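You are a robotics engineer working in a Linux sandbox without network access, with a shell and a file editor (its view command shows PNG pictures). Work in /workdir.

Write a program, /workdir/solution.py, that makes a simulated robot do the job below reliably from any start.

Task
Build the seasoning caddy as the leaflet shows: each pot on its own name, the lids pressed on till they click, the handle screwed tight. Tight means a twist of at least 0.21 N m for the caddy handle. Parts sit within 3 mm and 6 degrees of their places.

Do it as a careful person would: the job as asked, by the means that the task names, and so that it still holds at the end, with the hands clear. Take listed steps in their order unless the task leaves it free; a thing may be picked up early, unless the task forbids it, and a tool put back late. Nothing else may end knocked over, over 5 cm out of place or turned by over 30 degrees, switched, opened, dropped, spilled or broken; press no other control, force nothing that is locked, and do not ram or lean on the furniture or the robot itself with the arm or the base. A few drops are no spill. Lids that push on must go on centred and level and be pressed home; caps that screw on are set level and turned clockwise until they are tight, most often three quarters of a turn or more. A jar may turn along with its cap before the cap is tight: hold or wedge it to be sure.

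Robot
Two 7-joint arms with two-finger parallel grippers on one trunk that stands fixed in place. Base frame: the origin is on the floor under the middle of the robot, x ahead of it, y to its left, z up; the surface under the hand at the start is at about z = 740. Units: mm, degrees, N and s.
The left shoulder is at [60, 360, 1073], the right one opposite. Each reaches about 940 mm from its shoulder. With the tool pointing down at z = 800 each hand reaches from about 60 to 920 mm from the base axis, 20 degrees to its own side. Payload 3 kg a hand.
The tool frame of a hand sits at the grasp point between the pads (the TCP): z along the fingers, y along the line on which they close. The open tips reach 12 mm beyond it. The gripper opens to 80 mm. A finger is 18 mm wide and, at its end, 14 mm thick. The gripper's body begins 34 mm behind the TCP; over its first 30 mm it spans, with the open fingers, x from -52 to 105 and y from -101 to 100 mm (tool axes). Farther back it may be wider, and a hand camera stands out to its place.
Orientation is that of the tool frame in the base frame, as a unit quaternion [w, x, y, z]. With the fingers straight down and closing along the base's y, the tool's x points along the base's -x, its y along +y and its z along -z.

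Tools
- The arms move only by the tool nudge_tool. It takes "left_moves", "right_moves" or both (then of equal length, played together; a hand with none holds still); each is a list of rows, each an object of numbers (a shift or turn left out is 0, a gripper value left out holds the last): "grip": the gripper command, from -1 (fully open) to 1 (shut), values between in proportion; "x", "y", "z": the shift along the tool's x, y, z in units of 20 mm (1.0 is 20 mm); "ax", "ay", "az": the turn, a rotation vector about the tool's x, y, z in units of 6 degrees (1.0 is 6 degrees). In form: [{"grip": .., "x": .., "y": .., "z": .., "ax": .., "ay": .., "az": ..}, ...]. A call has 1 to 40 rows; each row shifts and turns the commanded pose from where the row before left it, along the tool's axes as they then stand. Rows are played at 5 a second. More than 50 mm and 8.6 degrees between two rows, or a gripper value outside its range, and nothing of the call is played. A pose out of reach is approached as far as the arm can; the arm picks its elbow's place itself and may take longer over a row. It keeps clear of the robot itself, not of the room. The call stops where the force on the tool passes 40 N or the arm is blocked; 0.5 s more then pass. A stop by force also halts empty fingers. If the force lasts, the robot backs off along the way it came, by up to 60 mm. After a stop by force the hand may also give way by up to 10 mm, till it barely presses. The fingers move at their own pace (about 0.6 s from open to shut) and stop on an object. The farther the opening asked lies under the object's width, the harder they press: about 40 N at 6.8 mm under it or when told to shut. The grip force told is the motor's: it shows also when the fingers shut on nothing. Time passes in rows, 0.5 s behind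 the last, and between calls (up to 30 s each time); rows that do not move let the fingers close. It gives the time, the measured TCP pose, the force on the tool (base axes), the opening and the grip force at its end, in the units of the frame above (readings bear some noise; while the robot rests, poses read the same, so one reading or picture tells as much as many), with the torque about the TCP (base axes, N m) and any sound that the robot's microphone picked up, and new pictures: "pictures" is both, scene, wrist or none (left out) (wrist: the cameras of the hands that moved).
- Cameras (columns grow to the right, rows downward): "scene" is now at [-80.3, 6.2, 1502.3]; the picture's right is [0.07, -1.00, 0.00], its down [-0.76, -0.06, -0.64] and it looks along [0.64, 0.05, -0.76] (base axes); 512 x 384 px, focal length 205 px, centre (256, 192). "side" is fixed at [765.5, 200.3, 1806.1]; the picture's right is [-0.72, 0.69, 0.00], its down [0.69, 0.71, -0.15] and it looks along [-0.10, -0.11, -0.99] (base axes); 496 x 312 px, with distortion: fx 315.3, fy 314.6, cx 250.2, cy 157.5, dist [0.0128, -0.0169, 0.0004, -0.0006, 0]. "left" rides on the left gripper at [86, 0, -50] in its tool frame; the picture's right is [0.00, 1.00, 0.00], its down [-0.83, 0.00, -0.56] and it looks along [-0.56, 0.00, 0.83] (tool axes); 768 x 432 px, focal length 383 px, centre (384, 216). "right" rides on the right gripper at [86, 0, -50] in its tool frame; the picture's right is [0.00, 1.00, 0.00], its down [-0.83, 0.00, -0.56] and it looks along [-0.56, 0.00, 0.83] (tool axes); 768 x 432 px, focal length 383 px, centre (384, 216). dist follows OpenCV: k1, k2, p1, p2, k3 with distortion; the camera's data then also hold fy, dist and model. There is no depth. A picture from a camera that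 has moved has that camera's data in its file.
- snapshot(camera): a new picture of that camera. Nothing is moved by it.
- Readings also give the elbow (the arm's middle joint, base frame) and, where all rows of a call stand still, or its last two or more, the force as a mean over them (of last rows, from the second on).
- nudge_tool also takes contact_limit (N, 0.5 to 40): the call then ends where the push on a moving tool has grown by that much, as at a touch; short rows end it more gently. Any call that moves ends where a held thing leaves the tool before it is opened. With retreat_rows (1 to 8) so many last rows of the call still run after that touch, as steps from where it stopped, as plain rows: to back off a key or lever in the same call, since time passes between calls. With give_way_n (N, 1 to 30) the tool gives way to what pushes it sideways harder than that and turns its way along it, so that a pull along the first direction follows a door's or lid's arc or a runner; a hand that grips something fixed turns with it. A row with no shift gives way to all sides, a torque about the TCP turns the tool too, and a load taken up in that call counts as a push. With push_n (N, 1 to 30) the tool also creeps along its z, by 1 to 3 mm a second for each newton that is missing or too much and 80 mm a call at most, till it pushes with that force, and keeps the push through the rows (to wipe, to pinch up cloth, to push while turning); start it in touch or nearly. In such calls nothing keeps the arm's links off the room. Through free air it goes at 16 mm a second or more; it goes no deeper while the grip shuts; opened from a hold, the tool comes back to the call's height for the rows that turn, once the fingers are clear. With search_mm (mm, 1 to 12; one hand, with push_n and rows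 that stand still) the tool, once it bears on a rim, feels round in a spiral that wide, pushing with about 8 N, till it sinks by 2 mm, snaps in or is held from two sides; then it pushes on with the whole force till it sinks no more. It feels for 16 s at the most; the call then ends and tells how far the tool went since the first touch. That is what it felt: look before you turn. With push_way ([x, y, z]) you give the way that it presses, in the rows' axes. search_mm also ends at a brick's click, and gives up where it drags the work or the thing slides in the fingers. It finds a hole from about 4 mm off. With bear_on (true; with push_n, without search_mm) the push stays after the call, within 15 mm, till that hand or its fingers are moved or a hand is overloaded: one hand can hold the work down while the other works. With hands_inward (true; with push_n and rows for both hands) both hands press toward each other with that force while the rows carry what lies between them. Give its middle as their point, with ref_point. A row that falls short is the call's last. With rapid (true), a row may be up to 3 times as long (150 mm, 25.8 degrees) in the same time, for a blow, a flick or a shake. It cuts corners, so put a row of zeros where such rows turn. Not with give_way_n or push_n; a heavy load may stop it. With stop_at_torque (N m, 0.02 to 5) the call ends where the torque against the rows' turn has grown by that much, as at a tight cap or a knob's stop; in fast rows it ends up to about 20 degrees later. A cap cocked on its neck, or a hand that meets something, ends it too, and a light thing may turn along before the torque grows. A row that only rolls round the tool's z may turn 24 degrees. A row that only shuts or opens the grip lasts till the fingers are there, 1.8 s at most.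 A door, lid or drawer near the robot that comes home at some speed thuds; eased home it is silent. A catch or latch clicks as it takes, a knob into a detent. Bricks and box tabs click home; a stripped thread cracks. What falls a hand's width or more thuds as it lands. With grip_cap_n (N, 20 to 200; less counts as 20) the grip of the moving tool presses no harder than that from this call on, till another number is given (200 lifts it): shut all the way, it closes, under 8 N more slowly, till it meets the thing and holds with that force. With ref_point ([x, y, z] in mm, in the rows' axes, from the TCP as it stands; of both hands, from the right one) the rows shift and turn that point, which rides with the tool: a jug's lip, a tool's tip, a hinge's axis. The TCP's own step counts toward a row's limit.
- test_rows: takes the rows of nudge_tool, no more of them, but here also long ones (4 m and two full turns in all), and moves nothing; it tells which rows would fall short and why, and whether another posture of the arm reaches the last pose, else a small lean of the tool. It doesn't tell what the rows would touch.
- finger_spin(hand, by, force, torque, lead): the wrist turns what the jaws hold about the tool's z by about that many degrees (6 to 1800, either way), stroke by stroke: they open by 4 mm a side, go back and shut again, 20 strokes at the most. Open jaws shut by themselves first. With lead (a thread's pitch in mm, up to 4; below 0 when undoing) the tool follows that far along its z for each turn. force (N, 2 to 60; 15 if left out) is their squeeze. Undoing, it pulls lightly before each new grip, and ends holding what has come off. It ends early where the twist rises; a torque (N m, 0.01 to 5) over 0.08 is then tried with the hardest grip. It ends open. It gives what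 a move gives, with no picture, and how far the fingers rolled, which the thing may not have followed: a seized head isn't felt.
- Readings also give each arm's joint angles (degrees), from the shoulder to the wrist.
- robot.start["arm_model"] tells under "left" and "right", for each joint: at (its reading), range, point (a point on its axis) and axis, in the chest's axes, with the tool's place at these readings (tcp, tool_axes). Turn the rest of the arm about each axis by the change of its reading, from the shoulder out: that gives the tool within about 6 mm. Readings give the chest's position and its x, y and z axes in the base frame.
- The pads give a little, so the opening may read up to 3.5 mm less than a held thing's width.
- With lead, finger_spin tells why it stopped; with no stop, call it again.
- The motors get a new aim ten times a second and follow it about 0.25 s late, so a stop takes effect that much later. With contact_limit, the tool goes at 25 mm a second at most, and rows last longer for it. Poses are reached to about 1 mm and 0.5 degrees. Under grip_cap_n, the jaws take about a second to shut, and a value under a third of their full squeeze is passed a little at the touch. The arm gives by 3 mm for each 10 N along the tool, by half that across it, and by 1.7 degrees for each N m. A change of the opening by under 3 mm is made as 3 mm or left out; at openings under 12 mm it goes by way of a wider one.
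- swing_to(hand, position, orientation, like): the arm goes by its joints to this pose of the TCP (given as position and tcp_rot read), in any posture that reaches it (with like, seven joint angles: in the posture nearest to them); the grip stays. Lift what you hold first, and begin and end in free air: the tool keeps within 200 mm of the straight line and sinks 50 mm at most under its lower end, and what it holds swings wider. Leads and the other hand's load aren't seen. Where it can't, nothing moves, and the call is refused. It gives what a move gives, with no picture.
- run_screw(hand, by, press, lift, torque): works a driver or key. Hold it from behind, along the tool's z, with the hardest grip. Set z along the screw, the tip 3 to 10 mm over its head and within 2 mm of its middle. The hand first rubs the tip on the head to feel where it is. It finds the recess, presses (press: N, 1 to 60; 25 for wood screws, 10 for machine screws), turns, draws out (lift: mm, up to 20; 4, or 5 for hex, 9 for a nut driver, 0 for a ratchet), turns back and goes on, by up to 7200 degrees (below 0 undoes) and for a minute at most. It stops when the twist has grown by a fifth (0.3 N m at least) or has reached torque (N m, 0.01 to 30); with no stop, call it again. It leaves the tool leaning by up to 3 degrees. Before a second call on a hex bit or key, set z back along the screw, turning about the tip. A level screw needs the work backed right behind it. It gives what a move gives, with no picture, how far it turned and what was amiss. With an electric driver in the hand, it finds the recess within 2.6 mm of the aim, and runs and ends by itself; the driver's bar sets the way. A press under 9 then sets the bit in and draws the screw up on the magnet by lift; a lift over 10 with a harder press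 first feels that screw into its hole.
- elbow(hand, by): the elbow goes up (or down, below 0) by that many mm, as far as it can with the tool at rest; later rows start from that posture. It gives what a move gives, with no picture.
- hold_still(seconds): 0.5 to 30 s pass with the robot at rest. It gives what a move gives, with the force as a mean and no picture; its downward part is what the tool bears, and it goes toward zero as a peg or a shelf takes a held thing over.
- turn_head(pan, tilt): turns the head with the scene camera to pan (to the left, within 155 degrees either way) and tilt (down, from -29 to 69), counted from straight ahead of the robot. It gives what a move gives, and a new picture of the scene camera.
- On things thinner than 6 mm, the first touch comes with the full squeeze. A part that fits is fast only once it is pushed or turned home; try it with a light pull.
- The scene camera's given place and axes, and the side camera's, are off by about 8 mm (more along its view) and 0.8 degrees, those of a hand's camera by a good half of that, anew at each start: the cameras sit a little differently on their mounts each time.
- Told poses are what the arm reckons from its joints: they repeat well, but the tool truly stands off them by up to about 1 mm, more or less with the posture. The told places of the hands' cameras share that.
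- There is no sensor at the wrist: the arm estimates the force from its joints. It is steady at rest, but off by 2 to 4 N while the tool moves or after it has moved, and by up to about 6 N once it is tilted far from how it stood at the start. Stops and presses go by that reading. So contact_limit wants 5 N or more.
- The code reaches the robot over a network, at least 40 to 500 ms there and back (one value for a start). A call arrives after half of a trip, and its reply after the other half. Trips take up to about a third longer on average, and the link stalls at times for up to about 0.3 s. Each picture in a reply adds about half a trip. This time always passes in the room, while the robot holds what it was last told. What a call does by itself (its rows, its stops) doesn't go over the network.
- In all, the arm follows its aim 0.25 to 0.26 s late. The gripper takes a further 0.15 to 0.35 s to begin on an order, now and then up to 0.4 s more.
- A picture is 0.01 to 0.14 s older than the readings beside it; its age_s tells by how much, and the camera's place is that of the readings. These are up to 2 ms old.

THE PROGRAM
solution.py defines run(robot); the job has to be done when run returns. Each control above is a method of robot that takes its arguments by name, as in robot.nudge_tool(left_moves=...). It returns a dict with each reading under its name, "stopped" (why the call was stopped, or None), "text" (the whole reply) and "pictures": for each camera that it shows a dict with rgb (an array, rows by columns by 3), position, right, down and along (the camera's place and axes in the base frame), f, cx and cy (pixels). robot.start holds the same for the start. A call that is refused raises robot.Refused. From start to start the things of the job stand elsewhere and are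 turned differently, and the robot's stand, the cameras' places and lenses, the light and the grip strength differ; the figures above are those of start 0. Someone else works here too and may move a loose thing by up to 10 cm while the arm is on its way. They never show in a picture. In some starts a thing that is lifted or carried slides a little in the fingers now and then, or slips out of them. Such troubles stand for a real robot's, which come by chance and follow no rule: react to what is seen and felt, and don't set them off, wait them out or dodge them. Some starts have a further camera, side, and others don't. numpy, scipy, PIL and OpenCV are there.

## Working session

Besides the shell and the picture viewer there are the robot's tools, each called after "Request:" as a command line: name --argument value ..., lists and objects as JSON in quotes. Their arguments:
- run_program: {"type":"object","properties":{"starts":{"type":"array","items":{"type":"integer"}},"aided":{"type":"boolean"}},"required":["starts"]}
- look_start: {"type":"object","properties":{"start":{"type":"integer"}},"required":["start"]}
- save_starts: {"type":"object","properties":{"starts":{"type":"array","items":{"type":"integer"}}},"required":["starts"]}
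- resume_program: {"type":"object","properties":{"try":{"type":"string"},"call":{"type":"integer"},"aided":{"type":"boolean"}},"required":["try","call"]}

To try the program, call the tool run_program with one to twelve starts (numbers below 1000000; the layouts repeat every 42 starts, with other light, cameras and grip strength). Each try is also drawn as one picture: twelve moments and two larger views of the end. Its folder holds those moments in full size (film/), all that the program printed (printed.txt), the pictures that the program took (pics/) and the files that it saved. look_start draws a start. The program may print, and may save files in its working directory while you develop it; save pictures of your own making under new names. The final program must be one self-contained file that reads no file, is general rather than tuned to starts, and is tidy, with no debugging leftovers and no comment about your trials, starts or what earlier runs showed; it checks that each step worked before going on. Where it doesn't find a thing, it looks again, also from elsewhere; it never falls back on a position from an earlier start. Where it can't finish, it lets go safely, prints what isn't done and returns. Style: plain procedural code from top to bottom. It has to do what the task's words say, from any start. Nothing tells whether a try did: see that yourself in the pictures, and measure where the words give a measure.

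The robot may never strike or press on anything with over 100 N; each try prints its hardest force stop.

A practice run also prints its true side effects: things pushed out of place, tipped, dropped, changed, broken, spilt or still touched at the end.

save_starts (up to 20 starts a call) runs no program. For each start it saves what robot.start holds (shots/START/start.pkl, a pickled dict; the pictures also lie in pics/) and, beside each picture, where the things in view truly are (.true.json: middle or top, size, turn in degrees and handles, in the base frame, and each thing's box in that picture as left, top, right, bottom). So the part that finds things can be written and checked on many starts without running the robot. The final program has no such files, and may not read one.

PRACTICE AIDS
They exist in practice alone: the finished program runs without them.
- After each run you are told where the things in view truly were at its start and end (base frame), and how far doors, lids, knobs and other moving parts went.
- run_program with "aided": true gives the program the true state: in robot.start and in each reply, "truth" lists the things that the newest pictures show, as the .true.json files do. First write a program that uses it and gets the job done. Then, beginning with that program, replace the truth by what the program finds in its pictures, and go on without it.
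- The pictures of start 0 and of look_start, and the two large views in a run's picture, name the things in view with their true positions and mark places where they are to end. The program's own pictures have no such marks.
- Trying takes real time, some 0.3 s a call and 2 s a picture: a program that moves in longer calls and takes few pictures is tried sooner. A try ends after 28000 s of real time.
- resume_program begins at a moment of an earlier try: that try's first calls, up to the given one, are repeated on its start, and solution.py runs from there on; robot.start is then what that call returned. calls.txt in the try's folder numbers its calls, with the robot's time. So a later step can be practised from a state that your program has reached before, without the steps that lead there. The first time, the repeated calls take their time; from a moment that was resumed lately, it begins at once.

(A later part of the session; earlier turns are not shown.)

```bash
cd /workdir/dev; cat p1_vision.py; cat p2_find.py
```

```text
"""Build the seasoning caddy: well plate, four pots, four lids, handle.

Lengths are in mm and angles in degrees. A pose is a 4x4 matrix; the frame of a
part has its origin in the middle of its underside and z along its axis.
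"""
from collections import namedtuple
from itertools import product

import cv2
import numpy as np
from scipy.ndimage import gaussian_filter, map_coordinates
from scipy.optimize import least_squares
from scipy.spatial.transform import Rotation

TABLE = 740.0
SIDE = {"left": 1, "right": -1}
OTHER = {"left": "right", "right": "left"}
QUARTERS = [(1, 1), (-1, 1), (-1, -1), (1, -1)]
POTS = ["herb pot", "peanut pot", "chilli pot", "sugar pot"]  # in the order of QUARTERS
LIDS = ["lid 1", "lid 2", "lid 3", "lid 4"]
WELL_OFFSET, WELL_RADIUS, PIN_OFFSET = 42.0, 27.75, 73.0

# Log colour ratios (red/green, green/blue), counted from those of the table.
COLOURS = {"table": (0, 0), "grey": (-0.61, -0.12), "green": (-0.95, 0.56),
           "yellow": (-0.37, 0.6), "red": (0.35, 0.07), "wood": (-0.17, 0.28)}
FILLING = dict(zip(POTS, ["green", "yellow", "red", "grey"]))

# Rounded boxes: x, y, bottom, top, half length, half width, corner radius.
SOLIDS = {
    "base": [(0, 0, 0, 6.5, 84, 84, 10), (0, 0, 0, 36, 7.5, 7.5, 7.5), (0, 0, 0, 52, 3, 3, 3)]
    + [(i * PIN_OFFSET, j * PIN_OFFSET, 0, 43, 5.3, 5.3, 5.3) for i, j in QUARTERS],
    "plate": [(0, 0, 0, 3, 84, 84, 10)],
    "pot": [(0, 0, 0, 70, 27, 27, 27)],
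    "lid": [(0, 0, 0, 12, 27, 27, 27), (0, 0, 0, 28, 7.5, 7.5, 7.5)],
    "handle": [(0, 0, 0, 2, 12, 12, 12), (0, 0, 0, 115, 5, 5, 5), (0, 0, 92, 112, 16, 16, 16)],
    "leaflet": [(70, 0, -100, 300, 70, 214, 0)],
    "wall": [(0, 0, 0, 2000, 2000, 100, 0)],
    "palm": [(0, 0, -110, -34, 22, 102, 8), (-37, 0, -110, -58, 15, 35, 4),
             (85, 0, -85, -36, 20, 48, 6), (45, 0, -95, -55, 25, 25, 4),
             (0, 0, -260, -110, 58, 58, 58)],
}

# Where a part can be gripped, how wide it is there, and the opening to come in with.
Grip = namedtuple("Grip", "height width opening")
GRIPS = {"plate": [Grip(3, 64.5, 80)], "pot": [Grip(58, 54, 78)], "lid": [Grip(25, 15, 38)],
         "handle": [Grip(103, 31, 48), Grip(60, 10, 30), Grip(40, 10, 30)]}

# A part in the hand, with its pose in the tool frame.
Held = namedtuple("Held", "name pose width")

# A planned carry. The spins turn the hand about the part's axis, the pitch leans it.
Way = namedtuple("Way", "cost hand grip pitch pick_spin target drop_spin")

arms = {}  # per hand: commanded pose, camera correction, latest readings, what it holds
things = {}  # pose of each thing that has been found
done = set()  # names of the parts that are in their places
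seen = {}  # the latest survey
link = {}  # the robot, its latest readings and the clicks it has heard


# ---------------------------------------------------------------- geometry

def pose(position=(0, 0, 0), yaw=0.0, pitch=0.0, roll=0.0):
    """Pose turned by yaw about z; a positive pitch tips its z axis back from its x axis."""
    result = np.eye(4)
    result[:3, :3] = Rotation.from_euler("ZYX", [yaw, -pitch, roll], degrees=True).as_matrix()
    result[:3, 3] = position
    return result


def tool_pose(position, yaw=0.0, pitch=0.0, roll=0.0):
    """Fingers down, camera behind them as seen along yaw; pitch leans the fingers ahead."""
    return pose(position, yaw, pitch, roll) @ np.diag([-1.0, 1, -1, 1])


def small_step(values):
    """Pose made of a shift and a rotation vector."""
    result = np.eye(4)
    result[:3, :3] = Rotation.from_rotvec(values[3:], degrees=True).as_matrix()
    result[:3, 3] = values[:3]
    return result


def step_between(first, second):
    """Shift and rotation vector from one pose to another, along the axes of the first."""
    step = np.linalg.inv(first) @ second
    return np.r_[step[:3, 3], Rotation.from_matrix(step[:3, :3]).as_rotvec(degrees=True)]


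def shifted(frame, x=0.0, y=0.0, z=0.0):
    return pose((x, y, z)) @ frame


def transform(frame, points):
    return points @ frame[:3, :3].T + frame[:3, 3]


def unit(vectors):
    return vectors / (np.linalg.norm(vectors, axis=-1, keepdims=True) + 1e-9)


def heading(vector):
    return np.degrees(np.arctan2(vector[1], vector[0]))


def tilt(frame):
    return np.degrees(np.arccos(np.clip(frame[2, 2], -1, 1)))


def lean(tool_frame):
    return 180 - tilt(tool_frame)


def lying(frame):
    return 50 < tilt(frame) < 130


def kind(name):
    return next(key for key in SOLIDS if key in name)


def finger_solids(gap):
    return [(0, side * (gap / 2 + thick / 2), bottom, top, half, thick / 2, 2)
            for side in (1, -1)
            for bottom, top, half, thick in ((0, 12, 9, 16), (-12, 0, 10, 22), (-34, -12, 11, 28))]


def solid_distance(points, solids):
    """Signed distance from points to the nearest of some rounded boxes."""
    nearest = np.full(points.shape[:-1], np.inf)
    for x, y, bottom, top, length, width, radius in solids:
        dx = abs(points[..., 0] - x) - length + radius
        dy = abs(points[..., 1] - y) - width + radius
        flat = np.hypot(dx.clip(0), dy.clip(0)) + np.maximum(dx, dy).clip(None, 0) - radius
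        dz = abs(points[..., 2] - (top + bottom) / 2) - (top - bottom) / 2
        gap = np.hypot(flat.clip(0), dz.clip(0)) + np.maximum(flat, dz).clip(None, 0)
        nearest = np.minimum(nearest, gap)
    return nearest


def distance(points, scene):
    """Signed distance from points to the nearest of some things, given as {name: pose}."""
    nearest = np.full(points.shape[:-1], np.inf)
    for name, frame in scene.items():
        local = transform(np.linalg.inv(frame), points)
        gap = solid_distance(local, SOLIDS[kind(name)])
        if name == "plate":
            from_well = np.linalg.norm(abs(local[..., :2]) - WELL_OFFSET, axis=-1)
            gap = np.maximum(gap, WELL_RADIUS - from_well)
        nearest = np.minimum(nearest, gap)
    return nearest


def skin(solids):
    """Points on the surface of some rounded boxes."""
    points = []
    for solid in solids:
        x, y, bottom, top, length, width, radius = solid
        spans = (-length, length), (-width, width), (bottom, top)
        axes = [np.linspace(low, high, int((high - low) / 13) + 2) for low, high in spans]
        grid = np.stack(np.meshgrid(*axes), -1).reshape(-1, 3)
        inner = np.array([length, width]) - radius
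        core = grid[:, :2].clip(-inner, inner)
        beyond = grid[:, :2] - core
        reach = np.linalg.norm(beyond, axis=1, keepdims=True).clip(None, radius)
        grid[:, :2] = core + unit(beyond) * reach + (x, y)
        points.append(grid[solid_distance(grid, [solid]) > -1])
    return np.vstack(points)


# ---------------------------------------------------------------- pictures

def make_view(hand, picture, tool, gap):
    """A hand camera's picture with its pose, colour classes and edge channels."""
    rgb = picture["rgb"].astype(np.float32)
    soft = cv2.GaussianBlur(rgb, (0, 0), 0.8) + 4
    chroma = np.log(soft[..., :2] / soft[..., 1:])
    reddish = chroma[..., 0] > 0.42
    table = arms[hand].setdefault("table colour", np.median(chroma[reddish], axis=0))
    likeness = {name: np.exp(-((chroma - table - centre) ** 2).sum(2) / 0.034)
                for name, centre in COLOURS.items()}
    total = sum(likeness.values()) + 0.02
    colours = {name: (value / total).astype(np.float32) for name, value in likeness.items()}
    level = np.median(soft[..., 0][reddish]) if reddish.any() else 128.0
    colours["black"] = colours["grey"] * (4 - 4.5 * soft[..., 0] / level).clip(0, 1)
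    steel = rgb[..., 2] - rgb[..., 0] * np.exp(-table.sum())
    wood = rgb[..., 1] - rgb[..., 2] * np.exp(table[1] + 0.3)
    camera = np.eye(4)
    axes = np.column_stack([picture["right"], picture["down"], picture["along"]])
    camera[:3, :3] = Rotation.from_matrix(axes).as_matrix()
    camera[:3, 3] = picture["position"]
    channels = np.array([steel, 2 * wood], np.float32) * 100 / level
    return {"hand": hand, "tool": tool, "gap": gap, "told": camera, "f": picture["f"],
            "centre": np.array([picture["cx"], picture["cy"]]) - 0.5, "colours": colours,
            "size": np.array(rgb.shape[1::-1]),
            "slopes": np.array([gaussian_filter(channels, (0, 1, 1), order)
                                for order in ((0, 0, 1), (0, 1, 0))])}


def camera_pose(view):
    return view["told"] @ arms[view["hand"]]["correction"]


def project(view, points):
    local = transform(np.linalg.inv(camera_pose(view)), points)
    return view["f"] * local[..., :2] / local[..., 2:].clip(1) + view["centre"]


# ---------------------------------------------------------------- measuring by edges

def ring(radius, z, centre=(0, 0), sense=1, tube=0.0, end=0, channel=0):
    """Edge samples: point, tangent (material on its left), tube radius, end, channel."""
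    angles = np.linspace(0, 2 * np.pi, int(np.clip(2.5 * radius, 10, 64)), endpoint=False)
    return [(centre[0] + radius * np.cos(a), centre[1] + radius * np.sin(a), z,
             -sense * np.sin(a), sense * np.cos(a), 0, tube, end, channel) for a in angles]


def square(half, z):
    return [(half * i - t * j, half * j + t * i, z, -j, i, 0, 0, 0, 0)
            for i, j in ((1, 0), (0, 1), (-1, 0), (0, -1)) for t in np.linspace(-62, 62, 32)]


def shaft(radius, bottom, top, channel=0):
    return [(0, 0, z, 0, 0, sense, radius, 0, channel)
            for sense in (1, -1) for z in np.arange(bottom, top, 2.0)]


def rounded_end(radius, z, tube, end, channel=0):
    return [row for sense in (1, -1)
            for row in ring(radius - tube, z - end * tube, (0, 0), sense, tube, end, channel)]


def holes(radius, z, offset, quarters=QUARTERS):
    return [row for i, j in quarters for row in ring(radius, z, (i * offset, j * offset), -1)]


KNOB = shaft(15.8, 94, 111, 1) + rounded_end(15.8, 116, 5, 1, 1)
EDGES = {
    "base": holes(26.2, 7, WELL_OFFSET, QUARTERS[:3]) + square(83.3, 7),
    "plate": holes(WELL_RADIUS, 3, WELL_OFFSET) + holes(3.3, 3, PIN_OFFSET) + square(84, 3),
    "pot": ring(25.6, 68.9, tube=1.5) + ring(25.6, 68.9, sense=-1, tube=1.5),
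    "lid": ring(26.65, 9.4),
    "handle": ring(12, 2) + KNOB + rounded_end(15.8, 91.5, 2, -1, 1),
    "lying handle": shaft(4.2, 22, 84) + KNOB + rounded_end(12, 0, 1.5, -1),
}


def outline(name, frame, view, scene):
    """The part's edges that this view shows: points, outward directions (part frame), channels."""
    edges = np.array(EDGES[("lying " if lying(frame) else "") + kind(name)], float)
    eye = camera_pose(view)[:3, 3]
    rays = transform(np.linalg.inv(frame), eye) - edges[:, :3]
    outward = unit(np.cross(edges[:, 3:6], rays))
    points = edges[:, :3] + outward * edges[:, 6:7]
    on_hull = ((outward[:, :2] * edges[:, :2]).sum(1) > 0) & (outward[:, 2] * edges[:, 7] > 0)
    pixels = project(view, transform(frame, points))
    keep = ((edges[:, 7] == 0) | on_hull) & ((pixels > 6) & (pixels < view["size"] - 7)).all(1)
    points, outward, channels = points[keep], outward[keep], edges[keep, 8].astype(int)
    start = transform(frame, points + 1.5 * outward)
    sight = start[:, None] + np.linspace(0.015, 0.9, 90)[:, None] * (eye - start)[:, None]
    blockers = {other: place for other, place in scene.items()
                if other != name and kind(other) not in ("wall", "leaflet")}
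    if kind(name) in ("base", "handle"):
        blockers[name] = frame
    in_tool = transform(np.linalg.inv(view["tool"]), sight)
    free = np.minimum(distance(sight, blockers),
                      solid_distance(in_tool, finger_solids(view["gap"]))).min(1) > 0
    return points[free], outward[free], channels[free]


def edge_strength(slopes, channels, pixels, normals):
    """How steeply the picture falls along the normals at pixels of shape (edges, places, 2)."""
    where = [np.broadcast_to(channels[:, None], pixels.shape[:2]), pixels[..., 1], pixels[..., 0]]
    return -sum(map_coordinates(slope, where, order=1) * normals[:, axis, None]
                for axis, slope in enumerate(slopes))


def match_edges(name, frame, view, scene, window, search):
    """Pair outline points with edges of the picture, after a shift of up to search mm."""
    points, outward, channels = outline(name, frame, view, scene)
    pixels = project(view, transform(frame, points))
    across = project(view, transform(frame, points + outward)) - pixels
    normals = unit(across)
    if search and len(points):
        steps = np.linspace(-search, search, 31) * np.median(np.linalg.norm(across, axis=1))
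        shifts = np.stack(np.meshgrid(steps, steps), -1).reshape(-1, 2)
        blurred = gaussian_filter(view["slopes"], (0, 0, 2, 2))
        votes = edge_strength(blurred, channels, pixels[:, None] + shifts, normals)
        pixels = pixels + shifts[np.tanh(votes / 2).sum(0).argmax()]
    offsets = np.arange(-window, window + 0.1, 0.25)
    probes = pixels[:, None] + offsets[:, None] * normals[:, None]
    strength = edge_strength(view["slopes"], channels, probes, normals).clip(0)
    peak = (strength * np.exp(-(offsets / window) ** 2)).argmax(1)
    hump = strength ** 4 * (abs(offsets - offsets[peak, None]) < 1.6)
    found = pixels + normals * (hump @ offsets / (hump.sum(1) + 1e-9))[:, None]
    return points, found, normals, np.tanh(strength[np.arange(len(peak)), peak] / 3)


def measure(name, guess, views, scene, spread, search=8.0):
    """Fit a part's outline to views. spread: how far its shifts and turns may be off.

    Gives the pose and the share of the visible outline that lies on edges of the pictures.
    """
    pivot = pose((0, 0, 0 if name == "base" else GRIPS[kind(name)][0].height))

    def placed(trial):
        return guess @ pivot @ small_step(trial) @ np.linalg.inv(pivot)

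    def misses(trial):
        frame = placed(trial)
        return np.concatenate([((project(view, transform(frame, points)) - found) * normals).sum(1)
                               for view, (points, found, normals, _) in zip(views, matches)])

    def residuals(trial):
        softened = np.arcsinh(misses(trial) * 8 / window)
        return np.r_[weight * softened * np.sqrt(40 / len(weight)), trial / spread]

    values = np.zeros(6)
    for window, shift in ((8, search), (5, 0), (3, 0), (3, 0)):
        matches = [match_edges(name, placed(values), view, scene, window, shift) for view in views]
        weight = np.concatenate([match[3] for match in matches])
        if len(weight) < 20:
            return guess, 0.0
        values = least_squares(residuals, values, method="lm", max_nfev=150).x
    return placed(values), np.mean((abs(misses(values)) < 1.5) & (weight > 0.4))


# ---------------------------------------------------------------- finding things

CELL = 2.5
MAP = np.stack(np.meshgrid(np.arange(240, 1100, CELL), np.arange(-800, 800, CELL), indexing="ij"), -1)


def layer(colour, z):
    """Map of how much a colour shows at a height over the table, as a mean over the survey."""
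    if z not in seen["pixels"]:
        points = np.dstack([MAP, np.full(MAP.shape[:2], TABLE + z)])
        seen["pixels"][z] = [project(view, points).astype(np.float32) for view in seen["views"]]
    if (colour, z) not in seen["layers"]:
        total, count = 0.0, 1e-3
        for view, pixels in zip(seen["views"], seen["pixels"][z]):
            share = pixels / view["size"]
            shown = ((share > 0) & (share < 0.997)).all(2) & (
                (share[..., 1] < 0.75) | (abs(share[..., 0] - 0.5) < 0.13))
            value = cv2.remap(view["colours"][colour], pixels, None, cv2.INTER_LINEAR)
            total, count = total + value * shown, count + shown
        seen["layers"][colour, z] = (total / count).astype(np.float32)
    return seen["layers"][colour, z]


def patch(inner, outer, x=0.0, y=0.0):
    grid = np.stack(np.meshgrid(*[np.arange(-outer, outer + 0.1, 1.25)] * 2), -1).reshape(-1, 2)
    radius = np.linalg.norm(grid, axis=1)
    return grid[(radius >= inner) & (radius <= outer)] + (x, y)


def strip(x_from, x_to, y_from, y_to):
    grid = np.meshgrid(np.arange(x_from, x_to + 0.1, 1.25), np.arange(y_from, y_to + 0.1, 1.25))
    return np.stack(grid, -1).reshape(-1, 2)


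def clear_of(taken, room):
    """Mask of the map's cells on the table that keep some room from things."""
    on_table = cv2.blur(layer("table", 3) + layer("red", 3), (121, 121)) > 0.25
    free = distance(np.dstack([MAP, np.full(MAP.shape[:2], TABLE + 3)]), taken) > room
    return on_table & free & (MAP[..., 0] < 1040)


def best_match(pattern, yaws, allowed=True):
    """Score and place of a pattern of (colour, height, points, share expected there).

    A share below zero asks for any other colour.
    """
    best = (-1.0, None)
    for yaw in yaws:
        parts = []
        for colour, z, points, share in pattern:
            cells = np.rint(points @ pose(yaw=yaw)[:2, :2].T / CELL).astype(int)
            half = abs(cells).max()
            kernel = np.zeros((2 * half + 1,) * 2, np.float32)
            np.add.at(kernel, tuple((cells + half).T), 1 / len(cells))
            mean = cv2.filter2D(layer(colour, z), -1, kernel, borderType=cv2.BORDER_CONSTANT)
            parts.append(mean / share if share > 0 else (1 - mean) / -share)
        score = (np.min(parts, axis=0) + np.mean(parts, axis=0)) / 2 * allowed
        cell = np.unravel_index(score.argmax(), score.shape)
        if score[cell] > best[0]:
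            best = (score[cell], pose((*MAP[cell], TABLE), yaw))
    return best


def find_base():
    discs = [(FILLING[pot], 7, patch(17, 25, i * WELL_OFFSET, j * WELL_OFFSET), 0.8)
             for pot, (i, j) in zip(POTS, QUARTERS)]
    cross = np.vstack([strip(-80, 80, -12, 12), strip(-12, 12, -80, 80)])
    return best_match(discs + [("grey", 7, cross, 1)], range(0, 360, 6))


def find_plate(taken):
    wells = np.vstack([patch(0, 26, i * WELL_OFFSET, j * WELL_OFFSET) for i, j in QUARTERS])
    sheet = strip(-81, 81, -81, 81)
    sheet = sheet[np.linalg.norm(abs(sheet) - WELL_OFFSET, axis=1) > 30]
    around = strip(-94, 94, -94, 94)
    around = around[abs(around).max(1) > 87]
    matches = []
    for z in (3, 12, 17):
        score, frame = best_match([("grey", z, sheet, 1), ("grey", z, wells, -1),
                                   ("grey", z, around, -1)], range(0, 90, 5), clear_of(taken, 40))
        matches.append((score, shifted(frame, z=z - 3)))
    return max(matches, key=lambda match: match[0])


def find_pot(name, taken):
    return best_match([("grey", 69, patch(24.5, 26.5), 0.8), ("grey", 69, patch(30, 34), -0.9),
                       (FILLING[name], 53, patch(0, 13), 0.9)], [0], clear_of(taken, 15))


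def find_lid(taken):
    return best_match([("grey", 9, patch(12, 25), 1), ("grey", 9, patch(30, 35), -1),
                       ("black", 22, patch(0, 5), 1)], [0], clear_of(taken, 15))


def find_lying_handle(taken):
    beside = np.vstack([strip(-80, -20, 10, 15), strip(-80, -20, -15, -10)])
    score, frame = best_match([("wood", 16, strip(-13, 13, -13, 13), 0.85),
                               ("grey", 16, strip(-95, -18, -3, 3), 0.8), ("grey", 16, beside, -1),
                               ("wood", 16, patch(25, 30), -0.9)],
                              range(0, 360, 5), clear_of(taken, 0))
    return score, frame @ pose((-102, 0, 12), pitch=-87.7)


def find_leaflet():
    sides = np.vstack([strip(-2, 6, 217, 225), strip(-2, 6, -225, -217)])
    score, frame = best_match([("grey", 3, strip(4, 16, -200, 200), 1), ("grey", 3, sides, -1),
                               ("grey", 3, strip(-14, -4, -200, 200), -1)], range(-12, 13, 2))
    return score, frame @ pose(pitch=-27)


def find_walls():
    """Whatever lies beyond the table's left and right edges counts as a wall."""
    on_table = (layer("table", 3) + layer("red", 3))[(MAP[:, 0, 0] > 520) & (MAP[:, 0, 0] < 850)]
    across = MAP[0, on_table.mean(0) > 0.6, 1]
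    if len(across):
        things["left wall"] = pose((0, across.max() + 100, 0))
        things["right wall"] = pose((0, across.min() - 100, 0))


def find_standing_handle(taken):
    return best_match([("wood", 110, patch(0, 14), 0.7), ("wood", 98, patch(0, 14), 0.8),
                       ("wood", 104, patch(30, 36), -0.9), ("grey", 3, patch(8, 11), 0.5)],
                      [0], clear_of(taken, 10))


def find_caddy(former):
    """The base with the plate and whatever else is in place, near where it was."""
    sheet = strip(-81, 81, -81, 81)
    sheet = sheet[np.linalg.norm(abs(sheet) - WELL_OFFSET, axis=1) > 30]
    pattern = [("grey", 39, sheet, 0.9)]
    for (i, j), pot, lid in zip(QUARTERS, POTS, LIDS):
        centre = i * WELL_OFFSET, j * WELL_OFFSET
        if lid in done:
            pattern.append(("black", 92, patch(0, 5, *centre), 1))
        elif pot in done:
            pattern.append((FILLING[pot], 60, patch(0, 13, *centre), 0.9))
        else:
            pattern.append((FILLING[pot], 7, patch(0, 25, *centre), 0.3))
    return best_match(pattern, heading(former[:2, 0]) + np.arange(-40, 41, 4),
                      np.linalg.norm(MAP - former[:2, 3], axis=2) < 130)
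```

```bash
cd /workdir/dev; cat p3_motion.py
```

```text
# ---------------------------------------------------------------- moving

PALM = skin(SOLIDS["palm"])
SWING_HEIGHT = 990.0


def command(control, **arguments):
    reply = getattr(link["robot"], control)(**arguments)
    link["readings"] = reply
    heard = str(reply.get("heard", ""))
    link["clicks"] += "snap" in heard or "click" in heard
    return reply


def reading(hand, name):
    return link["readings"][f"{hand}_{name}"]


def tool(hand):
    w, x, y, z = reading(hand, "tcp_rot")
    frame = pose(reading(hand, "position"))
    frame[:3, :3] = Rotation.from_quat([x, y, z, w]).as_matrix()
    return frame


def from_shoulder(hand, frame):
    """From the arm's shoulder to where the tool's axis meets the wrist."""
    return frame[:3, 3] - 207 * frame[:3, 2] - (60, 360 * SIDE[hand], 1073)


def posture(hand, frame):
    """Joint angles for a tool pose with the elbow straight up, and the distance from shoulder
    to wrist, which is 719 for the straight arm."""
    line, along = from_shoulder(hand, frame), frame[:3, 2]
    forearm = line
    for _ in range(5):
        offset = unit(forearm - (forearm @ along) * along)
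        wrist = line - 88 * offset
        reach = np.linalg.norm(wrist)
        slope = np.arccos(np.clip((reach ** 2 + 47600) / (786 * reach), -1, 1)) + 0.21
        across = unit(np.cross((0, 0, 1), wrist))
        forearm = np.cos(slope) * unit(wrist) + np.sin(slope) * np.cross(across, unit(wrist))
    upper = wrist - 384 * forearm + 82.5 * np.cross(across, forearm)
    shoulder = heading((upper[2], upper @ np.cross(across, (0, 0, 1)))) - 14.6
    descent = heading((forearm @ np.cross(across, (0, 0, 1)), -forearm[2]))
    roll = heading((along @ np.cross(across, forearm), along @ across))
    twist = heading((-offset @ frame[:3, 0], -offset @ frame[:3, 1])) * SIDE[hand]
    return np.array([-heading(wrist) * SIDE[hand], shoulder, 0, descent + 90 - shoulder,
                     -roll * SIDE[hand], np.degrees(np.arccos(forearm @ along)),
                     (twist + 225) % 360 - 225]), reach


def coordinates(hand, frame):
    """x, y, z, yaw, pitch, roll of a tool pose, the yaw counted within the wrist's range."""
    upright = Rotation.from_matrix(frame[:3, :3] @ np.diag([-1.0, 1, -1]))
    yaw, pitch, roll = upright.as_euler("ZYX", degrees=True)
    middle = heading(from_shoulder(hand, frame)) - 45 * SIDE[hand]
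    return np.r_[frame[:3, 3], (yaw - middle + 180) % 360 - 180 + middle, -pitch, roll]


def path(hand, start, goal, stride, turn):
    """Tool poses from start to goal, at most stride mm and turn degrees apart."""
    first, last = coordinates(hand, start), coordinates(hand, goal)
    change = last - first
    count = int(max(np.linalg.norm(change[:3]) / stride, np.linalg.norm(change[3:]) / turn)) + 1
    return [tool_pose(place[:3], *place[3:]) for place in np.linspace(first, last, count + 1)]


def rows_along(poses):
    steps = [step_between(*pair) / (20, 20, 20, 6, 6, 6) for pair in zip(poses, poses[1:])]
    return [dict(zip(("x", "y", "z", "ax", "ay", "az"), step.tolist())) for step in steps]


def move(hand, goal, stride=35.0, turn=7.5, **limits):
    """Take the tool straight to a pose. Gives the reason if it was stopped on the way."""
    arm = arms[hand]
    rows = rows_along(path(hand, arm["aim"], goal, stride, turn))
    for first in range(0, len(rows), 40):
        stopped = command("nudge_tool", **{hand + "_moves": rows[first:first + 40]}, **limits)["stopped"]
        if stopped:
            arm["aim"] = tool(hand)
            return stopped
    miss = step_between(goal, tool(hand))
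    arm["aim"] = goal @ small_step(miss * (0.4 if np.linalg.norm(miss[:3]) < 2 else 1))
    return None


def move_exactly(hand, goal):
    for _ in range(3):
        move(hand, goal, 20)
        miss = step_between(goal, tool(hand))
        if np.linalg.norm(miss[:3]) < 0.35 and np.linalg.norm(miss[3:]) < 0.15:
            break


def rise(hand, by, stride=15.0):
    move(hand, shifted(arms[hand]["aim"], z=by), stride)


def set_fingers(hand, opening, **limits):
    command("nudge_tool", **{hand + "_moves": [{"grip": 1 - opening / 40}]}, **limits)


def swing(hand, goal):
    """Turn the tool in free air by the joints, into the posture with the elbow up."""
    x, y, z, w = Rotation.from_matrix(goal[:3, :3]).as_quat()
    try:
        stopped = command("swing_to", hand=hand, position=goal[:3, 3].tolist(),
                          orientation=[w, x, y, z], like=posture(hand, goal)[0].tolist())["stopped"]
    except link["robot"].Refused as refusal:
        stopped = str(refusal)
    arms[hand]["aim"] = tool(hand)
    return stopped


def elbow_astray(hand):
    elbow = np.subtract(reading(hand, "elbow")[:2], (60, 360 * SIDE[hand]))
    x, y = unit(from_shoulder(hand, tool(hand))[:2])
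    return abs(elbow @ (-y, x)) > 55


def hand_points(opening, held=None):
    """Surface points of the hand, and of a part that it holds, in the tool frame."""
    points = [PALM, skin(finger_solids(opening))]
    if held:
        points.append(transform(held.pose, skin(SOLIDS[kind(held.name)])))
    return np.vstack(points)


def others(*names):
    return {name: frame for name, frame in things.items() if name not in names}


def at_height(frame, z):
    return shifted(frame, z=z - frame[2, 3])


def pass_over(hand, goal):
    """Go up, across and down to a pose, just high enough to clear everything."""
    arm = arms[hand]
    points = hand_points(reading(hand, "finger_gap"), arm["held"])
    scene = others("left wall", "right wall", arm["held"] and arm["held"].name)
    start = arm["aim"]
    swept = np.vstack([transform(at_height(frame, 0), points)
                       for frame in path(hand, start, goal, 25, 12)])
    height = max(start[2, 3], goal[2, 3], TABLE + 80 - swept[:, 2].min())
    while height < 1120 and distance(swept + (0, 0, height), scene).min() < 9:
        height += 5
    for waypoint in (at_height(start, height), at_height(goal, height), goal):
        if abs(step_between(arm["aim"], waypoint)).max() > 1.5:
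            if move(hand, waypoint, 25 if arm["held"] else 40):
                return False
    return True


def go_to(hand, goal):
    """Reach a pose. Steep leans are begun and ended by the joints, or the elbow would stray."""
    start = arms[hand]["aim"]
    if lean(start) > 40 or (elbow_astray(hand) and not arms[hand]["held"]):
        high = at_height(start, max(start[2, 3], SWING_HEIGHT))
        upright = tool_pose(high[:3, 3], heading(from_shoulder(hand, high)))
        if move(hand, high, 25) or swing(hand, upright if lean(start) > 40 else high):
            return False
    if lean(goal) > 40:
        high = at_height(goal, SWING_HEIGHT)
        level = shifted(arms[hand]["aim"], *(high[:3, 3] - arms[hand]["aim"][:3, 3]))
        if not pass_over(hand, level) or swing(hand, high):
            return False
    return pass_over(hand, goal)


def park(hand):
    if not arms[hand]["parked"]:
        arms[hand]["parked"] = go_to(hand, tool_pose((400, 400 * SIDE[hand], 1075), 0, -10))


def travel(hand, goal):
    """Go to a pose with the other arm out of the way. False if something stopped the arm."""
    park(OTHER[hand])
    arms[hand]["parked"] = False
    return go_to(hand, goal)


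def look(hand):
    picture = link["robot"].snapshot(camera=hand)["pictures"][hand]
    return make_view(hand, picture, tool(hand), reading(hand, "finger_gap"))


# ---------------------------------------------------------------- planning

# The pitches at which a part is gripped to be fitted, stood up, and moved as it lies.
PITCHES = {"plate": (0, 6, 12, 18), "pot": (0, 10, 20, 30), "lid": (0, 10, 20, 30),
           "handle": (0, 6, 12)}
STAND_UP, LYING = (66, 78), (66, 78, 90, 102, 114)


def grasp(grip, spin, pitch):
    """The tool's pose in the frame of a part that it holds."""
    return tool_pose((0, 0, grip.height), spin, pitch)


def above_table(frame, opening):
    """The tool pose, raised if the finger tips would be under the table's top."""
    tips = np.array([[x, side * (opening / 2 + 12), 12] for x in (-8, 8) for side in (1, -1)])
    return shifted(frame, z=max(0.0, TABLE - transform(frame, tips)[:, 2].min()))


def posture_cost(hand, frame):
    """How awkward a tool pose is for an arm; infinite if it is out of its range."""
    if lean(frame) > 80 or frame[1, 3] * SIDE[hand] < -240:
        return np.inf
    (*_, roll, bend, twist), reach = posture(hand, frame)
    if not (240 < reach < 714 and abs(roll) < 115 and 20 < bend < 150 and abs(twist + 45) < 142):
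        return np.inf
    return (lean(frame) / 2 + min(lean(frame), 40) ** 2 / 60 + max(0, reach - 670) ** 2 / 60
            + max(0, 40 - bend) ** 2 / 20 + (abs(twist) + abs(roll)) / 30)


def hand_places(hand, name, frame, grip, pitch, opening, scene):
    """The best spins, as (cost, spin), at which the hand has room on a part at a pose."""
    if name == "plate":
        spins = range(45, 360, 90)
    elif lying(frame):
        spins = heading(frame[2, :2]) + np.array([0, 180, 12, 192, -12, 168])
    else:
        spins = range(0, 360, 15)
    poses = {spin: above_table(frame @ grasp(grip, spin, pitch), opening) for spin in spins}
    scene = {other: place for other, place in scene.items() if other != name and (
        kind(other) in ("wall", "leaflet") or np.linalg.norm((place - frame)[:2, 3]) < 380)}
    points, places = hand_points(opening), []
    for cost, spin in sorted((posture_cost(hand, poses[spin]), spin) for spin in spins):
        if cost == np.inf or sum(place[0] <= cost for place in places) >= 2:
            break
        placed = transform(poses[spin], points)
        room = min(distance(placed, scene).min(), placed[:len(PALM), 2].min() - TABLE - 14)
        rows, columns = np.rint((placed[placed[:, 2] < TABLE + 15, :2] - MAP[0, 0]) / CELL).T
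        wood = map_coordinates(layer("wood", 12), [rows, columns], order=0).max(initial=0.45)
        if room > 1.5:
            places.append((cost + max(0, 12 - room) ** 2 / 4 + 120 * (wood - 0.45), spin))
    return sorted(places)[:2]


def picks(name, pitches, scene):
    """Hand, grip, pitch and the best spins for every way of taking a part where it is."""
    grips = GRIPS[kind(name)][:None if lying(things[name]) else 1]
    signed = {sign * pitch for pitch in pitches for sign in (1, -1)}
    for hand, grip, pitch in product(SIDE, grips, signed):
        places = hand_places(hand, name, things[name], grip, pitch, grip.opening, scene)
        if places:
            yield hand, grip, pitch, places


def carries(name, targets, pitches):
    """Ways to carry a part to one of some places, cheapest first; the first place is the best."""
    if name == "plate" and things[name][2, 3] < TABLE + 4:
        pitches = [0]  # a plate flat on the table is held by the very tips of upright fingers
    ways = []
    for hand, grip, pitch, places in picks(name, pitches, things):
        for rank, target in enumerate(targets):
            drops = hand_places(hand, name, target, grip, pitch, grip.width + 10, things)
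            ways += [Way(rank + start[0] + end[0], hand, grip, pitch, start[1], target, end[1])
                     for start, end in product(places, drops)]
    return sorted(ways, key=lambda way: way.cost)


def free_spots(name, size):
    """Some places on the bare table with this much room around them, the handiest first."""
    bare = (layer("table", 3) + layer("red", 3) > 0.6).astype(np.uint8)
    room = cv2.distanceTransform(bare, cv2.DIST_L2, 5)[::8, ::8].ravel() * CELL
    spots = MAP[::8, ::8].reshape(-1, 2)
    points = np.c_[spots, np.full(len(spots), TABLE + 3)]
    room = np.minimum(room, distance(points, others(name))) - size
    from_caddy = np.linalg.norm(spots - things["base"][:2, 3], axis=1)
    detour = from_caddy + np.linalg.norm(spots - things[name][:2, 3], axis=1)
    cost = (detour / 4 + abs(spots[:, 0] - 540) / 2 + abs(spots[:, 1]) / 3
            + 2 * (50 - room).clip(0) + 2 * (190 + size - from_caddy).clip(0))
    chosen = []
    for index in np.argsort(cost):
        if room[index] > 10 and all(np.linalg.norm(spots[index] - spot) > 70 for spot in chosen):
            chosen.append(spots[index])
            if len(chosen) == 10:
                break
    return [pose((*spot, TABLE)) for spot in chosen]


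def ways_to_lay_down(name):
    """Carries that leave a lying part lying, with its top toward the robot."""
    resting = pose((-58, 0, 12), pitch=-87.7) if name == "handle" else pose((-35, 0, 27), pitch=-90)
    targets = [spot @ pose(yaw=yaw) @ resting for spot in free_spots(name, 75) for yaw in (135, 225)]
    return carries(name, targets, LYING)


def ways_to_pass_on(name):
    """Carries to a place on the table from where a part can go on to its seat."""
    size = {"plate": 120, "pot": 45, "lid": 35, "handle": 35}[kind(name)]
    source, targets = things[name], []
    for spot in free_spots(name, size):
        things[name] = spot
        if carries(name, [seat(name)], PITCHES[kind(name)]):
            targets.append(spot)
    things[name] = source
    if lying(source):
        return carries(name, targets, STAND_UP) or ways_to_lay_down(name)
    return carries(name, targets, PITCHES[kind(name)])
```

```bash
cd /workdir/dev; cat p4_steps.py
```

```text
# ---------------------------------------------------------------- looking around

FLAT = (8, 8, 0.05, 0.02, 0.02, 4)  # spread of a square part that stands level
ROUND = (8, 8, 0.3, 0.05, 0.05, 0.01)
FOUND = 0.68


def seat(name):
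    """Where a part belongs in the caddy."""
    if name in POTS + LIDS:
        i, j = QUARTERS[(POTS + LIDS).index(name) % 4]
        offset = (i * WELL_OFFSET, j * WELL_OFFSET, 7 if name in POTS else 70)
    else:
        offset = (0, 0, 36 if name == "plate" else 39)
    return things["base"] @ pose(offset)


def move_caddy(base):
    change = base @ np.linalg.inv(things["base"])
    for name in done | {"base"}:
        things[name] = change @ things[name]


def photograph_table(variant):
    """Pictures of the whole table from both hands; each variant takes them from other places."""
    dx, dy = ((0, 0), (-55, -25), (25, -60))[variant % 3]
    views = []
    for hand in sorted(SIDE, key=lambda hand: arms[hand]["parked"]):
        set_fingers(hand, 80)
        for x, y, pitch in ((460, 90, -8), (680, 110, 0), (675, 380, 0), (420, 360, -6)):
            travel(hand, tool_pose((x + dx, (y + dy) * SIDE[hand], 1075), 0, pitch))
            views.append(look(hand))
    seen.update(views=views, pixels={}, layers={}, count=seen.get("count", 0) + 1)


def find_loose_parts():
    for name in ["plate", "handle"] + POTS + LIDS:
        if name not in done:
            things.pop(name, None)
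    for name in ["plate"] + POTS + LIDS + ["handle"]:
        if name in done:
            continue
        if name == "plate":
            score, frame = find_plate(dict(things))
        elif name in POTS:
            score, frame = find_pot(name, dict(things))
        elif name in LIDS:
            score, frame = find_lid(dict(things))
        else:
            score, frame = max(find_lying_handle(others("plate")), find_standing_handle(things),
                               key=lambda match: match[0])
        if score > FOUND:
            things[name] = frame


def survey():
    photograph_table(seen["count"])
    former = things["base"]
    if not locate_caddy(seen["views"]):
        move_caddy((find_caddy(former) if "plate" in done else find_base())[1])
        if not locate_caddy(seen["views"]):
            move_caddy(former)
    find_loose_parts()


def calibrate(hand):
    """Learn how the camera sits on the hand from pictures of the base taken all around."""
    shoulder = np.array([60, 360 * SIDE[hand]])
    line = things["base"][:2, 3] - shoulder
    span = np.linalg.norm(line)
    sightings = []
    for reach, z, turn in ((min(span - 110, 680), 930, 0), (min(span, 730), 905, 80),
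                           (min(span, 730), 905, 0), (min(span, 730), 905, -80)):
        travel(hand, tool_pose((*(shoulder + line / span * reach), z), heading(line) + turn))
        view = look(hand)
        frame, quality = measure("base", things["base"], [view], things, (8, 8, 8, 2, 2, 4), 16)
        if quality > 0.7:
            sightings.append((view["told"], np.linalg.inv(camera_pose(view)) @ frame))
    if len(sightings) < 3:
        return False

    def base_at(values):
        return things["base"] @ pose((values[6], values[7], 0), values[8])

    def residuals(values):
        misses = [step_between(base_at(values), told @ small_step(values[:6]) @ sighting)
                  for told, sighting in sightings]
        return np.r_[values[:6] / (20, 20, 20, 2, 2, 2), (np.array(misses) * (1, 1, 1, 2, 2, 3)).ravel()]

    fit = least_squares(residuals, np.zeros(9))
    if abs(fit.fun[6:]).max() > 2:
        return False
    arms[hand]["correction"] = small_step(fit.x[:6])
    things["base"] = base_at(fit.x)
    return True


def get_bearings():
    """Find the base, the leaflet and the walls, calibrate both cameras, find the parts."""
    waiting = ["right", "left"]
    for variant in range(4):
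        photograph_table(variant)
        find_walls()
        score, frame = find_leaflet()
        if score > 0.6:
            things["leaflet"] = frame
        score, frame = find_base()
        if score > 0.55:
            things["base"] = frame
            waiting = [hand for hand in waiting if not calibrate(hand)]
        if not waiting:
            seen.update(pixels={}, layers={})
            find_loose_parts()
            return True
    return False


def locate_caddy(views):
    """Measure the caddy anew. False if it isn't within a few mm of where it was."""
    name = "plate" if "plate" in done else "base"
    frame, quality = measure(name, things[name], views, things, FLAT)
    if quality > 0.5:
        x, y, *_, yaw = step_between(things[name], frame)
        move_caddy(things["base"] @ pose((x, y, 0), yaw))
    return quality > 0.5


# ---------------------------------------------------------------- picking and setting down

def holding(hand):
    held = arms[hand]["held"]
    return bool(held) and abs(reading(hand, "finger_gap") - held.width) < 4


def locate(hand, name, hold):
    """Measure a part from above its grasp. False if it isn't where it was."""
    for _ in range(3):
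        frame = things[name] @ hold
        lowest = transform(frame, hand_points(reading(hand, "finger_gap")))[:, 2].min()
        over = shifted(frame, z=max(125 if name == "plate" else 75, TABLE + 82 - lowest))
        if not travel(hand, over):
            return False
        views, spread = [look(hand)], ROUND
        if lying(things[name]):
            sideways = over[:3, 1] * -np.sign(over[:3, 1] @ from_shoulder(hand, over))
            travel(hand, shifted(over, *(sideways * 70 + (0, 0, 10))))
            views, spread = views + [look(hand)], (4, 8, 8, 4, 5, 0.01)
        elif name == "plate":
            spread = (8, 8, 8, 6, 6, 4)
        frame, quality = measure(name, things[name], views, things, spread)
        if quality < 0.6:
            return False
        moved = np.linalg.norm(frame[:3, 3] - things[name][:3, 3])
        things[name] = frame
        if moved < 12:
            return travel(hand, at_height(frame @ hold, over[2, 3]))
    return False


def take_hold(name, way):
    """Come down on a part, feeling for anything in the way, and shut the fingers on it."""
    hand, grip, spin = way.hand, way.grip, way.pick_spin
    if name != "plate":
        things[name], spin = things[name] @ pose(yaw=spin), 0
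    hold = grasp(grip, spin, way.pitch)
    set_fingers(hand, grip.opening, grip_cap_n=200)
    if not locate(hand, name, hold):
        return False
    wanted = things[name] @ hold
    goal = above_table(wanted, grip.opening)
    to_table = goal[2, 3] > wanted[2, 3]
    move_exactly(hand, at_height(goal, arms[hand]["aim"][2, 3]))
    touched = move(hand, shifted(goal, z=10), 5, contact_limit=7)
    if not touched:
        touched = move(hand, shifted(goal, z=-2.5 * to_table), 1.2, contact_limit=5)
    if touched:
        rise(hand, 1)
    short = tool(hand)[2, 3] - wanted[2, 3]
    if short < (12.5 if name == "plate" else 8):
        set_fingers(hand, 0)
        in_hand = np.linalg.inv(shifted(wanted, z=short)) @ things[name]
        arms[hand]["held"] = Held(name, in_hand, grip.width)
    if not holding(hand):
        let_go(hand, grip.opening)
    return holding(hand)


def measure_held(hand, view):
    """See how the part sits in the fingers now; of a pot, only a short arc of the rim shows."""
    held = arms[hand]["held"]
    spread = {"plate": (3, 3, 3, 3, 3, 1), "pot": (0.01, 1, 2, 0.01, 0.01, 0.01),
              "lid": (2, 1, 1, 0.02, 0.15, 0.01), "handle": (2, 1, 0.4, 0.4, 4, 0.01)}
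    frame, quality = measure(held.name, view["tool"] @ held.pose, [view], {},
                             spread[kind(held.name)], 4)
    if quality > 0.55:
        arms[hand]["held"] = held._replace(pose=np.linalg.inv(view["tool"]) @ frame)


def pick(name, way):
    if not take_hold(name, way):
        return False
    rise(way.hand, 25, 5)
    if not holding(way.hand):
        let_go(way.hand, way.grip.opening)
    elif not lying(things[name]):
        measure_held(way.hand, look(way.hand))
    return holding(way.hand)


def let_go(hand, opening):
    """Open the fingers and draw back upward."""
    arms[hand]["held"] = None
    set_fingers(hand, opening)
    rise(hand, 45, 8)


def tool_for(hand, place, spin):
    """Tool pose that puts the held part at a place, with the hand turned by spin on it."""
    name, in_hand, _ = arms[hand]["held"]
    turn = spin - heading(np.linalg.inv(in_hand)[:3, 1]) + 90
    if name == "plate":
        turn = 90 * round(turn / 90)
    return place @ pose(yaw=turn) @ np.linalg.inv(in_hand)


def lower(hand, goal, start, spare):
    """Feel the way down from start mm over a pose to spare mm under it; gives the height left."""
    move_exactly(hand, shifted(goal, z=start))
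    move(hand, shifted(goal, z=-spare), 2, contact_limit=6)
    return tool(hand)[2, 3] - goal[2, 3]


def release_gently(hand):
    """Lower what the hand holds till it bears on something, and let it go there."""
    held = arms[hand]["held"]
    if holding(hand):
        aim = arms[hand]["aim"]
        lowest = transform(aim, hand_points(held.width, held))[:, 2].min()
        move(hand, shifted(aim, z=TABLE - lowest - 8), 2.5, contact_limit=6)
        rise(hand, 1)
        set_fingers(hand, held.width + 4)
        things[held.name] = tool(hand) @ held.pose
    let_go(hand, 80 if held is None else min(80, max(held.width + 16, 50 * (held.name == "handle"))))


def set_down(hand, place, spin):
    """Put the held part on the table. False if it didn't get there."""
    name, _, width = arms[hand]["held"]
    above = shifted(above_table(tool_for(hand, place, spin), width), z=18)
    arrived = travel(hand, above) and holding(hand)
    if arrived:
        move_exactly(hand, above)
    release_gently(hand)
    if arrived:
        things[name] = place
    return arrived


def pass_on(name, ways):
    """Bring a part to another place on the table."""
    return bool(ways) and pick(name, ways[0]) and set_down(ways[0].hand, *ways[0][-2:])


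# ---------------------------------------------------------------- assembling

# Per part: height over its seat of the look before, height where feeling starts, height under
# which it has gone in, and the distance between tries.
ENTRY = {"plate": (85, 20, 6.0, 1.1), "pot": (85, 38, 8.0, 1.8), "lid": (60, 14, 4.0, 1.4),
         "handle": (75, 20, 8.0, 1.4)}


def take_aim(hand, name, spin):
    """From above the caddy, see the held part and its seat together. Gives the tool's goal."""
    over = shifted(tool_for(hand, seat(name), spin), z=ENTRY[kind(name)][0])
    if not (travel(hand, over) and holding(hand)):
        return None
    view = look(hand)
    measure_held(hand, view)
    things[name] = view["tool"] @ arms[hand]["held"].pose
    if not locate_caddy([view]):
        return None
    place = seat(name)
    if name in LIDS:
        pot = POTS[LIDS.index(name)]
        rim, quality = measure(pot, seat(pot), [view], things, (0.6, 0.6, 0.3, 0.05, 0.05, 0.01), 1.5)
        if quality > 0.6:
            place[:2, 3] = rim[:2, 3]
    return tool_for(hand, place, spin)


def insert(hand, name, spin):
    """Lower the held part into its seat, trying round the aim where it meets a rim."""
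    _, start, inside, spacing = ENTRY[kind(name)]
    for radius, bearings in ((0, [0]), (1, [0, 120, 240]), (0, [0]), (1, [60, 180, 300]),
                             (2, [30, 150, 270]), (2, [90, 210, 330])):
        goal = take_aim(hand, name, spin)
        if goal is None:
            return False
        move(hand, at_height(goal, arms[hand]["aim"][2, 3]))
        for bearing in bearings:
            trial = shifted(goal, *(pose(yaw=bearing)[:2, 0] * radius * spacing))
            left = lower(hand, trial, start, 0.5 if name == "handle" else 3)
            if left < inside or not holding(hand):
                return holding(hand)
    return False


def step_down(hand, by):
    """A small step of the commanded pose, which may lie inside what the tool presses on."""
    level = arms[hand]["aim"]
    rows = rows_along([shifted(level, z=-z) for z in np.linspace(0, by, 4)])
    return command("nudge_tool", **{hand + "_moves": rows})["stopped"]


def press_home(hand, clicks):
    """Press a lid step by step till it clicks, then take the pressure off."""
    for _ in range(18):
        if link["clicks"] > clicks or reading(hand, "contact_force")[2] > 37 or step_down(hand, 1.5):
            break
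    for _ in range(4):
        push = reading(hand, "contact_force")[2]
        if push > 6:
            step_down(hand, 0.33 * (2 - push))
    arms[hand]["aim"] = tool(hand)
    return link["clicks"] > clicks


def stroke(hand, knob, yaws, pitch, speed, squeeze, limit):
    """Grip the knob at one yaw and turn it to another. Gives the turn, and if the twist rose."""
    set_fingers(hand, 44)
    move(hand, tool_pose(knob, yaws[0], pitch), turn=8.4)
    move_exactly(hand, tool_pose(knob, yaws[0], pitch))
    set_fingers(hand, 0, grip_cap_n=squeeze)
    knob[2] -= (yaws[0] - yaws[1]) / 360
    stopped = move(hand, tool_pose(knob, yaws[1], pitch), turn=speed, stop_at_torque=limit)
    return yaws[0] - coordinates(hand, tool(hand))[3], bool(stopped)


def screw_tight(hand):
    """Turn the handle clockwise, stroke by stroke, till the wrist feels it tight."""
    handle = tool(hand) @ arms[hand]["held"].pose
    knob = np.r_[things["base"][:2, 3], handle[2, 3] + GRIPS["handle"][0].height]
    ahead = heading(from_shoulder(hand, tool(hand)))
    pitch = min(PITCHES["handle"], key=lambda pitch: max(
        posture_cost(hand, tool_pose(knob, ahead + yaw, pitch)) for yaw in (-35, 35)))
    sweep = 35 if pitch else 85
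    turned, tight = 0.0, False
    while turned < 2400 and not tight:
        turn, tight = stroke(hand, knob, (ahead + sweep, ahead - sweep), pitch, 6, 25, 0.22)
        turned += max(turn, 20)
        if not holding(hand):
            return False
    for squeeze in (31, 38):
        turn, tight = stroke(hand, knob, (ahead + 30, ahead), pitch, 0.7, squeeze, 0.32)
        if tight:
            move(hand, tool_pose(knob, ahead + 20 - turn, pitch), turn=0.7)
            break
    return tight and holding(hand)


def fasten(hand, name, clicks):
    """Make the held part fast in its seat, let it go and check it."""
    fast = True
    if name in LIDS:
        fast = press_home(hand, clicks)
    elif name == "handle":
        fast = screw_tight(hand)
    else:
        rise(hand, 1)
    let_go(hand, arms[hand]["held"].width + 11)
    rise(hand, 50 if name == "plate" else 30)
    if sits_in_place(look(hand), name) and fast:
        things[name] = seat(name)
        done.add(name)
    return name in done


def sits_in_place(view, name):
    """Does the picture show the part where it belongs?"""
    if name == "plate":
        frame, quality = measure(name, seat(name), [view], {}, (5, 5, 5, 3, 3, 2))
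        return quality > 0.5 and tilt(frame) < 1.5 and abs(frame[2, 3] - seat(name)[2, 3]) < 2
    locate_caddy([view])
    frame, quality = measure(name, seat(name), [view], others(name), (3, 3, 3, 0.3, 0.3, 0.01), 3)
    return True


def fit_part(name):
    """One go at putting a part in its seat. False if the table has to be looked over again."""
    if name not in things:
        return False
    ways = [] if lying(things[name]) else carries(name, [seat(name)], PITCHES[kind(name)])
    if not ways:
        return pass_on(name, ways_to_pass_on(name))
    way, clicks = ways[0], link["clicks"]
    if not pick(name, way):
        return False
    source, spin = things[name], way.pick_spin if name == "plate" else 0
    if insert(way.hand, name, way.drop_spin):
        return fasten(way.hand, name, clicks)
    if holding(way.hand):
        set_down(way.hand, source, spin)
    else:
        let_go(way.hand, way.grip.opening)
    return False


def handle_in_the_way(name):
    """Does the handle rest on this part, or lie too near the caddy to be gripped in the end?"""
    if name == "handle" or not {name, "handle"} <= set(things) or not lying(things["handle"]):
        return False
    axis = transform(things["handle"], np.c_[np.zeros((20, 2)), np.linspace(0, 117, 20)])
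    axis[:, 2] = things[name][2, 3] + 2
    finished = {**things, **{part: seat(part) for part in ["plate"] + POTS + LIDS}}
    costs = [places[0][0] for *_, places in picks("handle", LYING, finished)]
    return distance(axis, {name: things[name]}).min() < 8 or min(costs, default=np.inf) > 45


def take_handiest_lid(name):
    """The lids are all alike: give this name to the loose one that is easiest to bring over."""
    def cost(lid):
        return min([way.cost for way in carries(lid, [seat(name)], PITCHES["lid"])] + [1e3])

    loose = [lid for lid in LIDS if lid in things and lid not in done]
    if loose:
        best = min(loose, key=cost)
        frame, former = things.pop(best), things.pop(name, None)
        things[name] = frame
        if former is not None:
            things[best] = former


def work_on(name):
    """Up to three goes at a part, with a new look at the table after each that fails."""
    for _ in range(3):
        if name in LIDS:
            take_handiest_lid(name)
        ways = ways_to_lay_down("handle") if handle_in_the_way(name) else []
        if (ways and not pass_on("handle", ways)) or not fit_part(name):
            survey()
        if name in done:
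            return


def assemble():
    for step in (["plate"], POTS, LIDS, ["handle"]):
        if "handle" in step:
            survey()
        for name in sorted(step, key=lambda name: -seat(name)[0, 3]) * 3:
            if name not in done:
                work_on(name)
        if not done.issuperset(step):
            return


def run(robot):
    for record in (arms, things, done, seen):
        record.clear()
    link.update(robot=robot, readings=robot.start, clicks=0)
    for hand in SIDE:
        arms[hand] = {"aim": tool(hand), "correction": np.eye(4), "held": None, "parked": False}
    try:
        if get_bearings():
            assemble()
    except robot.Refused as refusal:
        print("The robot refused a call:", refusal)
    for hand in SIDE:
        if arms[hand]["held"]:
            release_gently(hand)
        park(hand)
    missing = [name for name in ["plate"] + POTS + LIDS + ["handle"] if name not in done]
    print("Not done: " + ", ".join(missing) if missing else "The caddy is built.")
```

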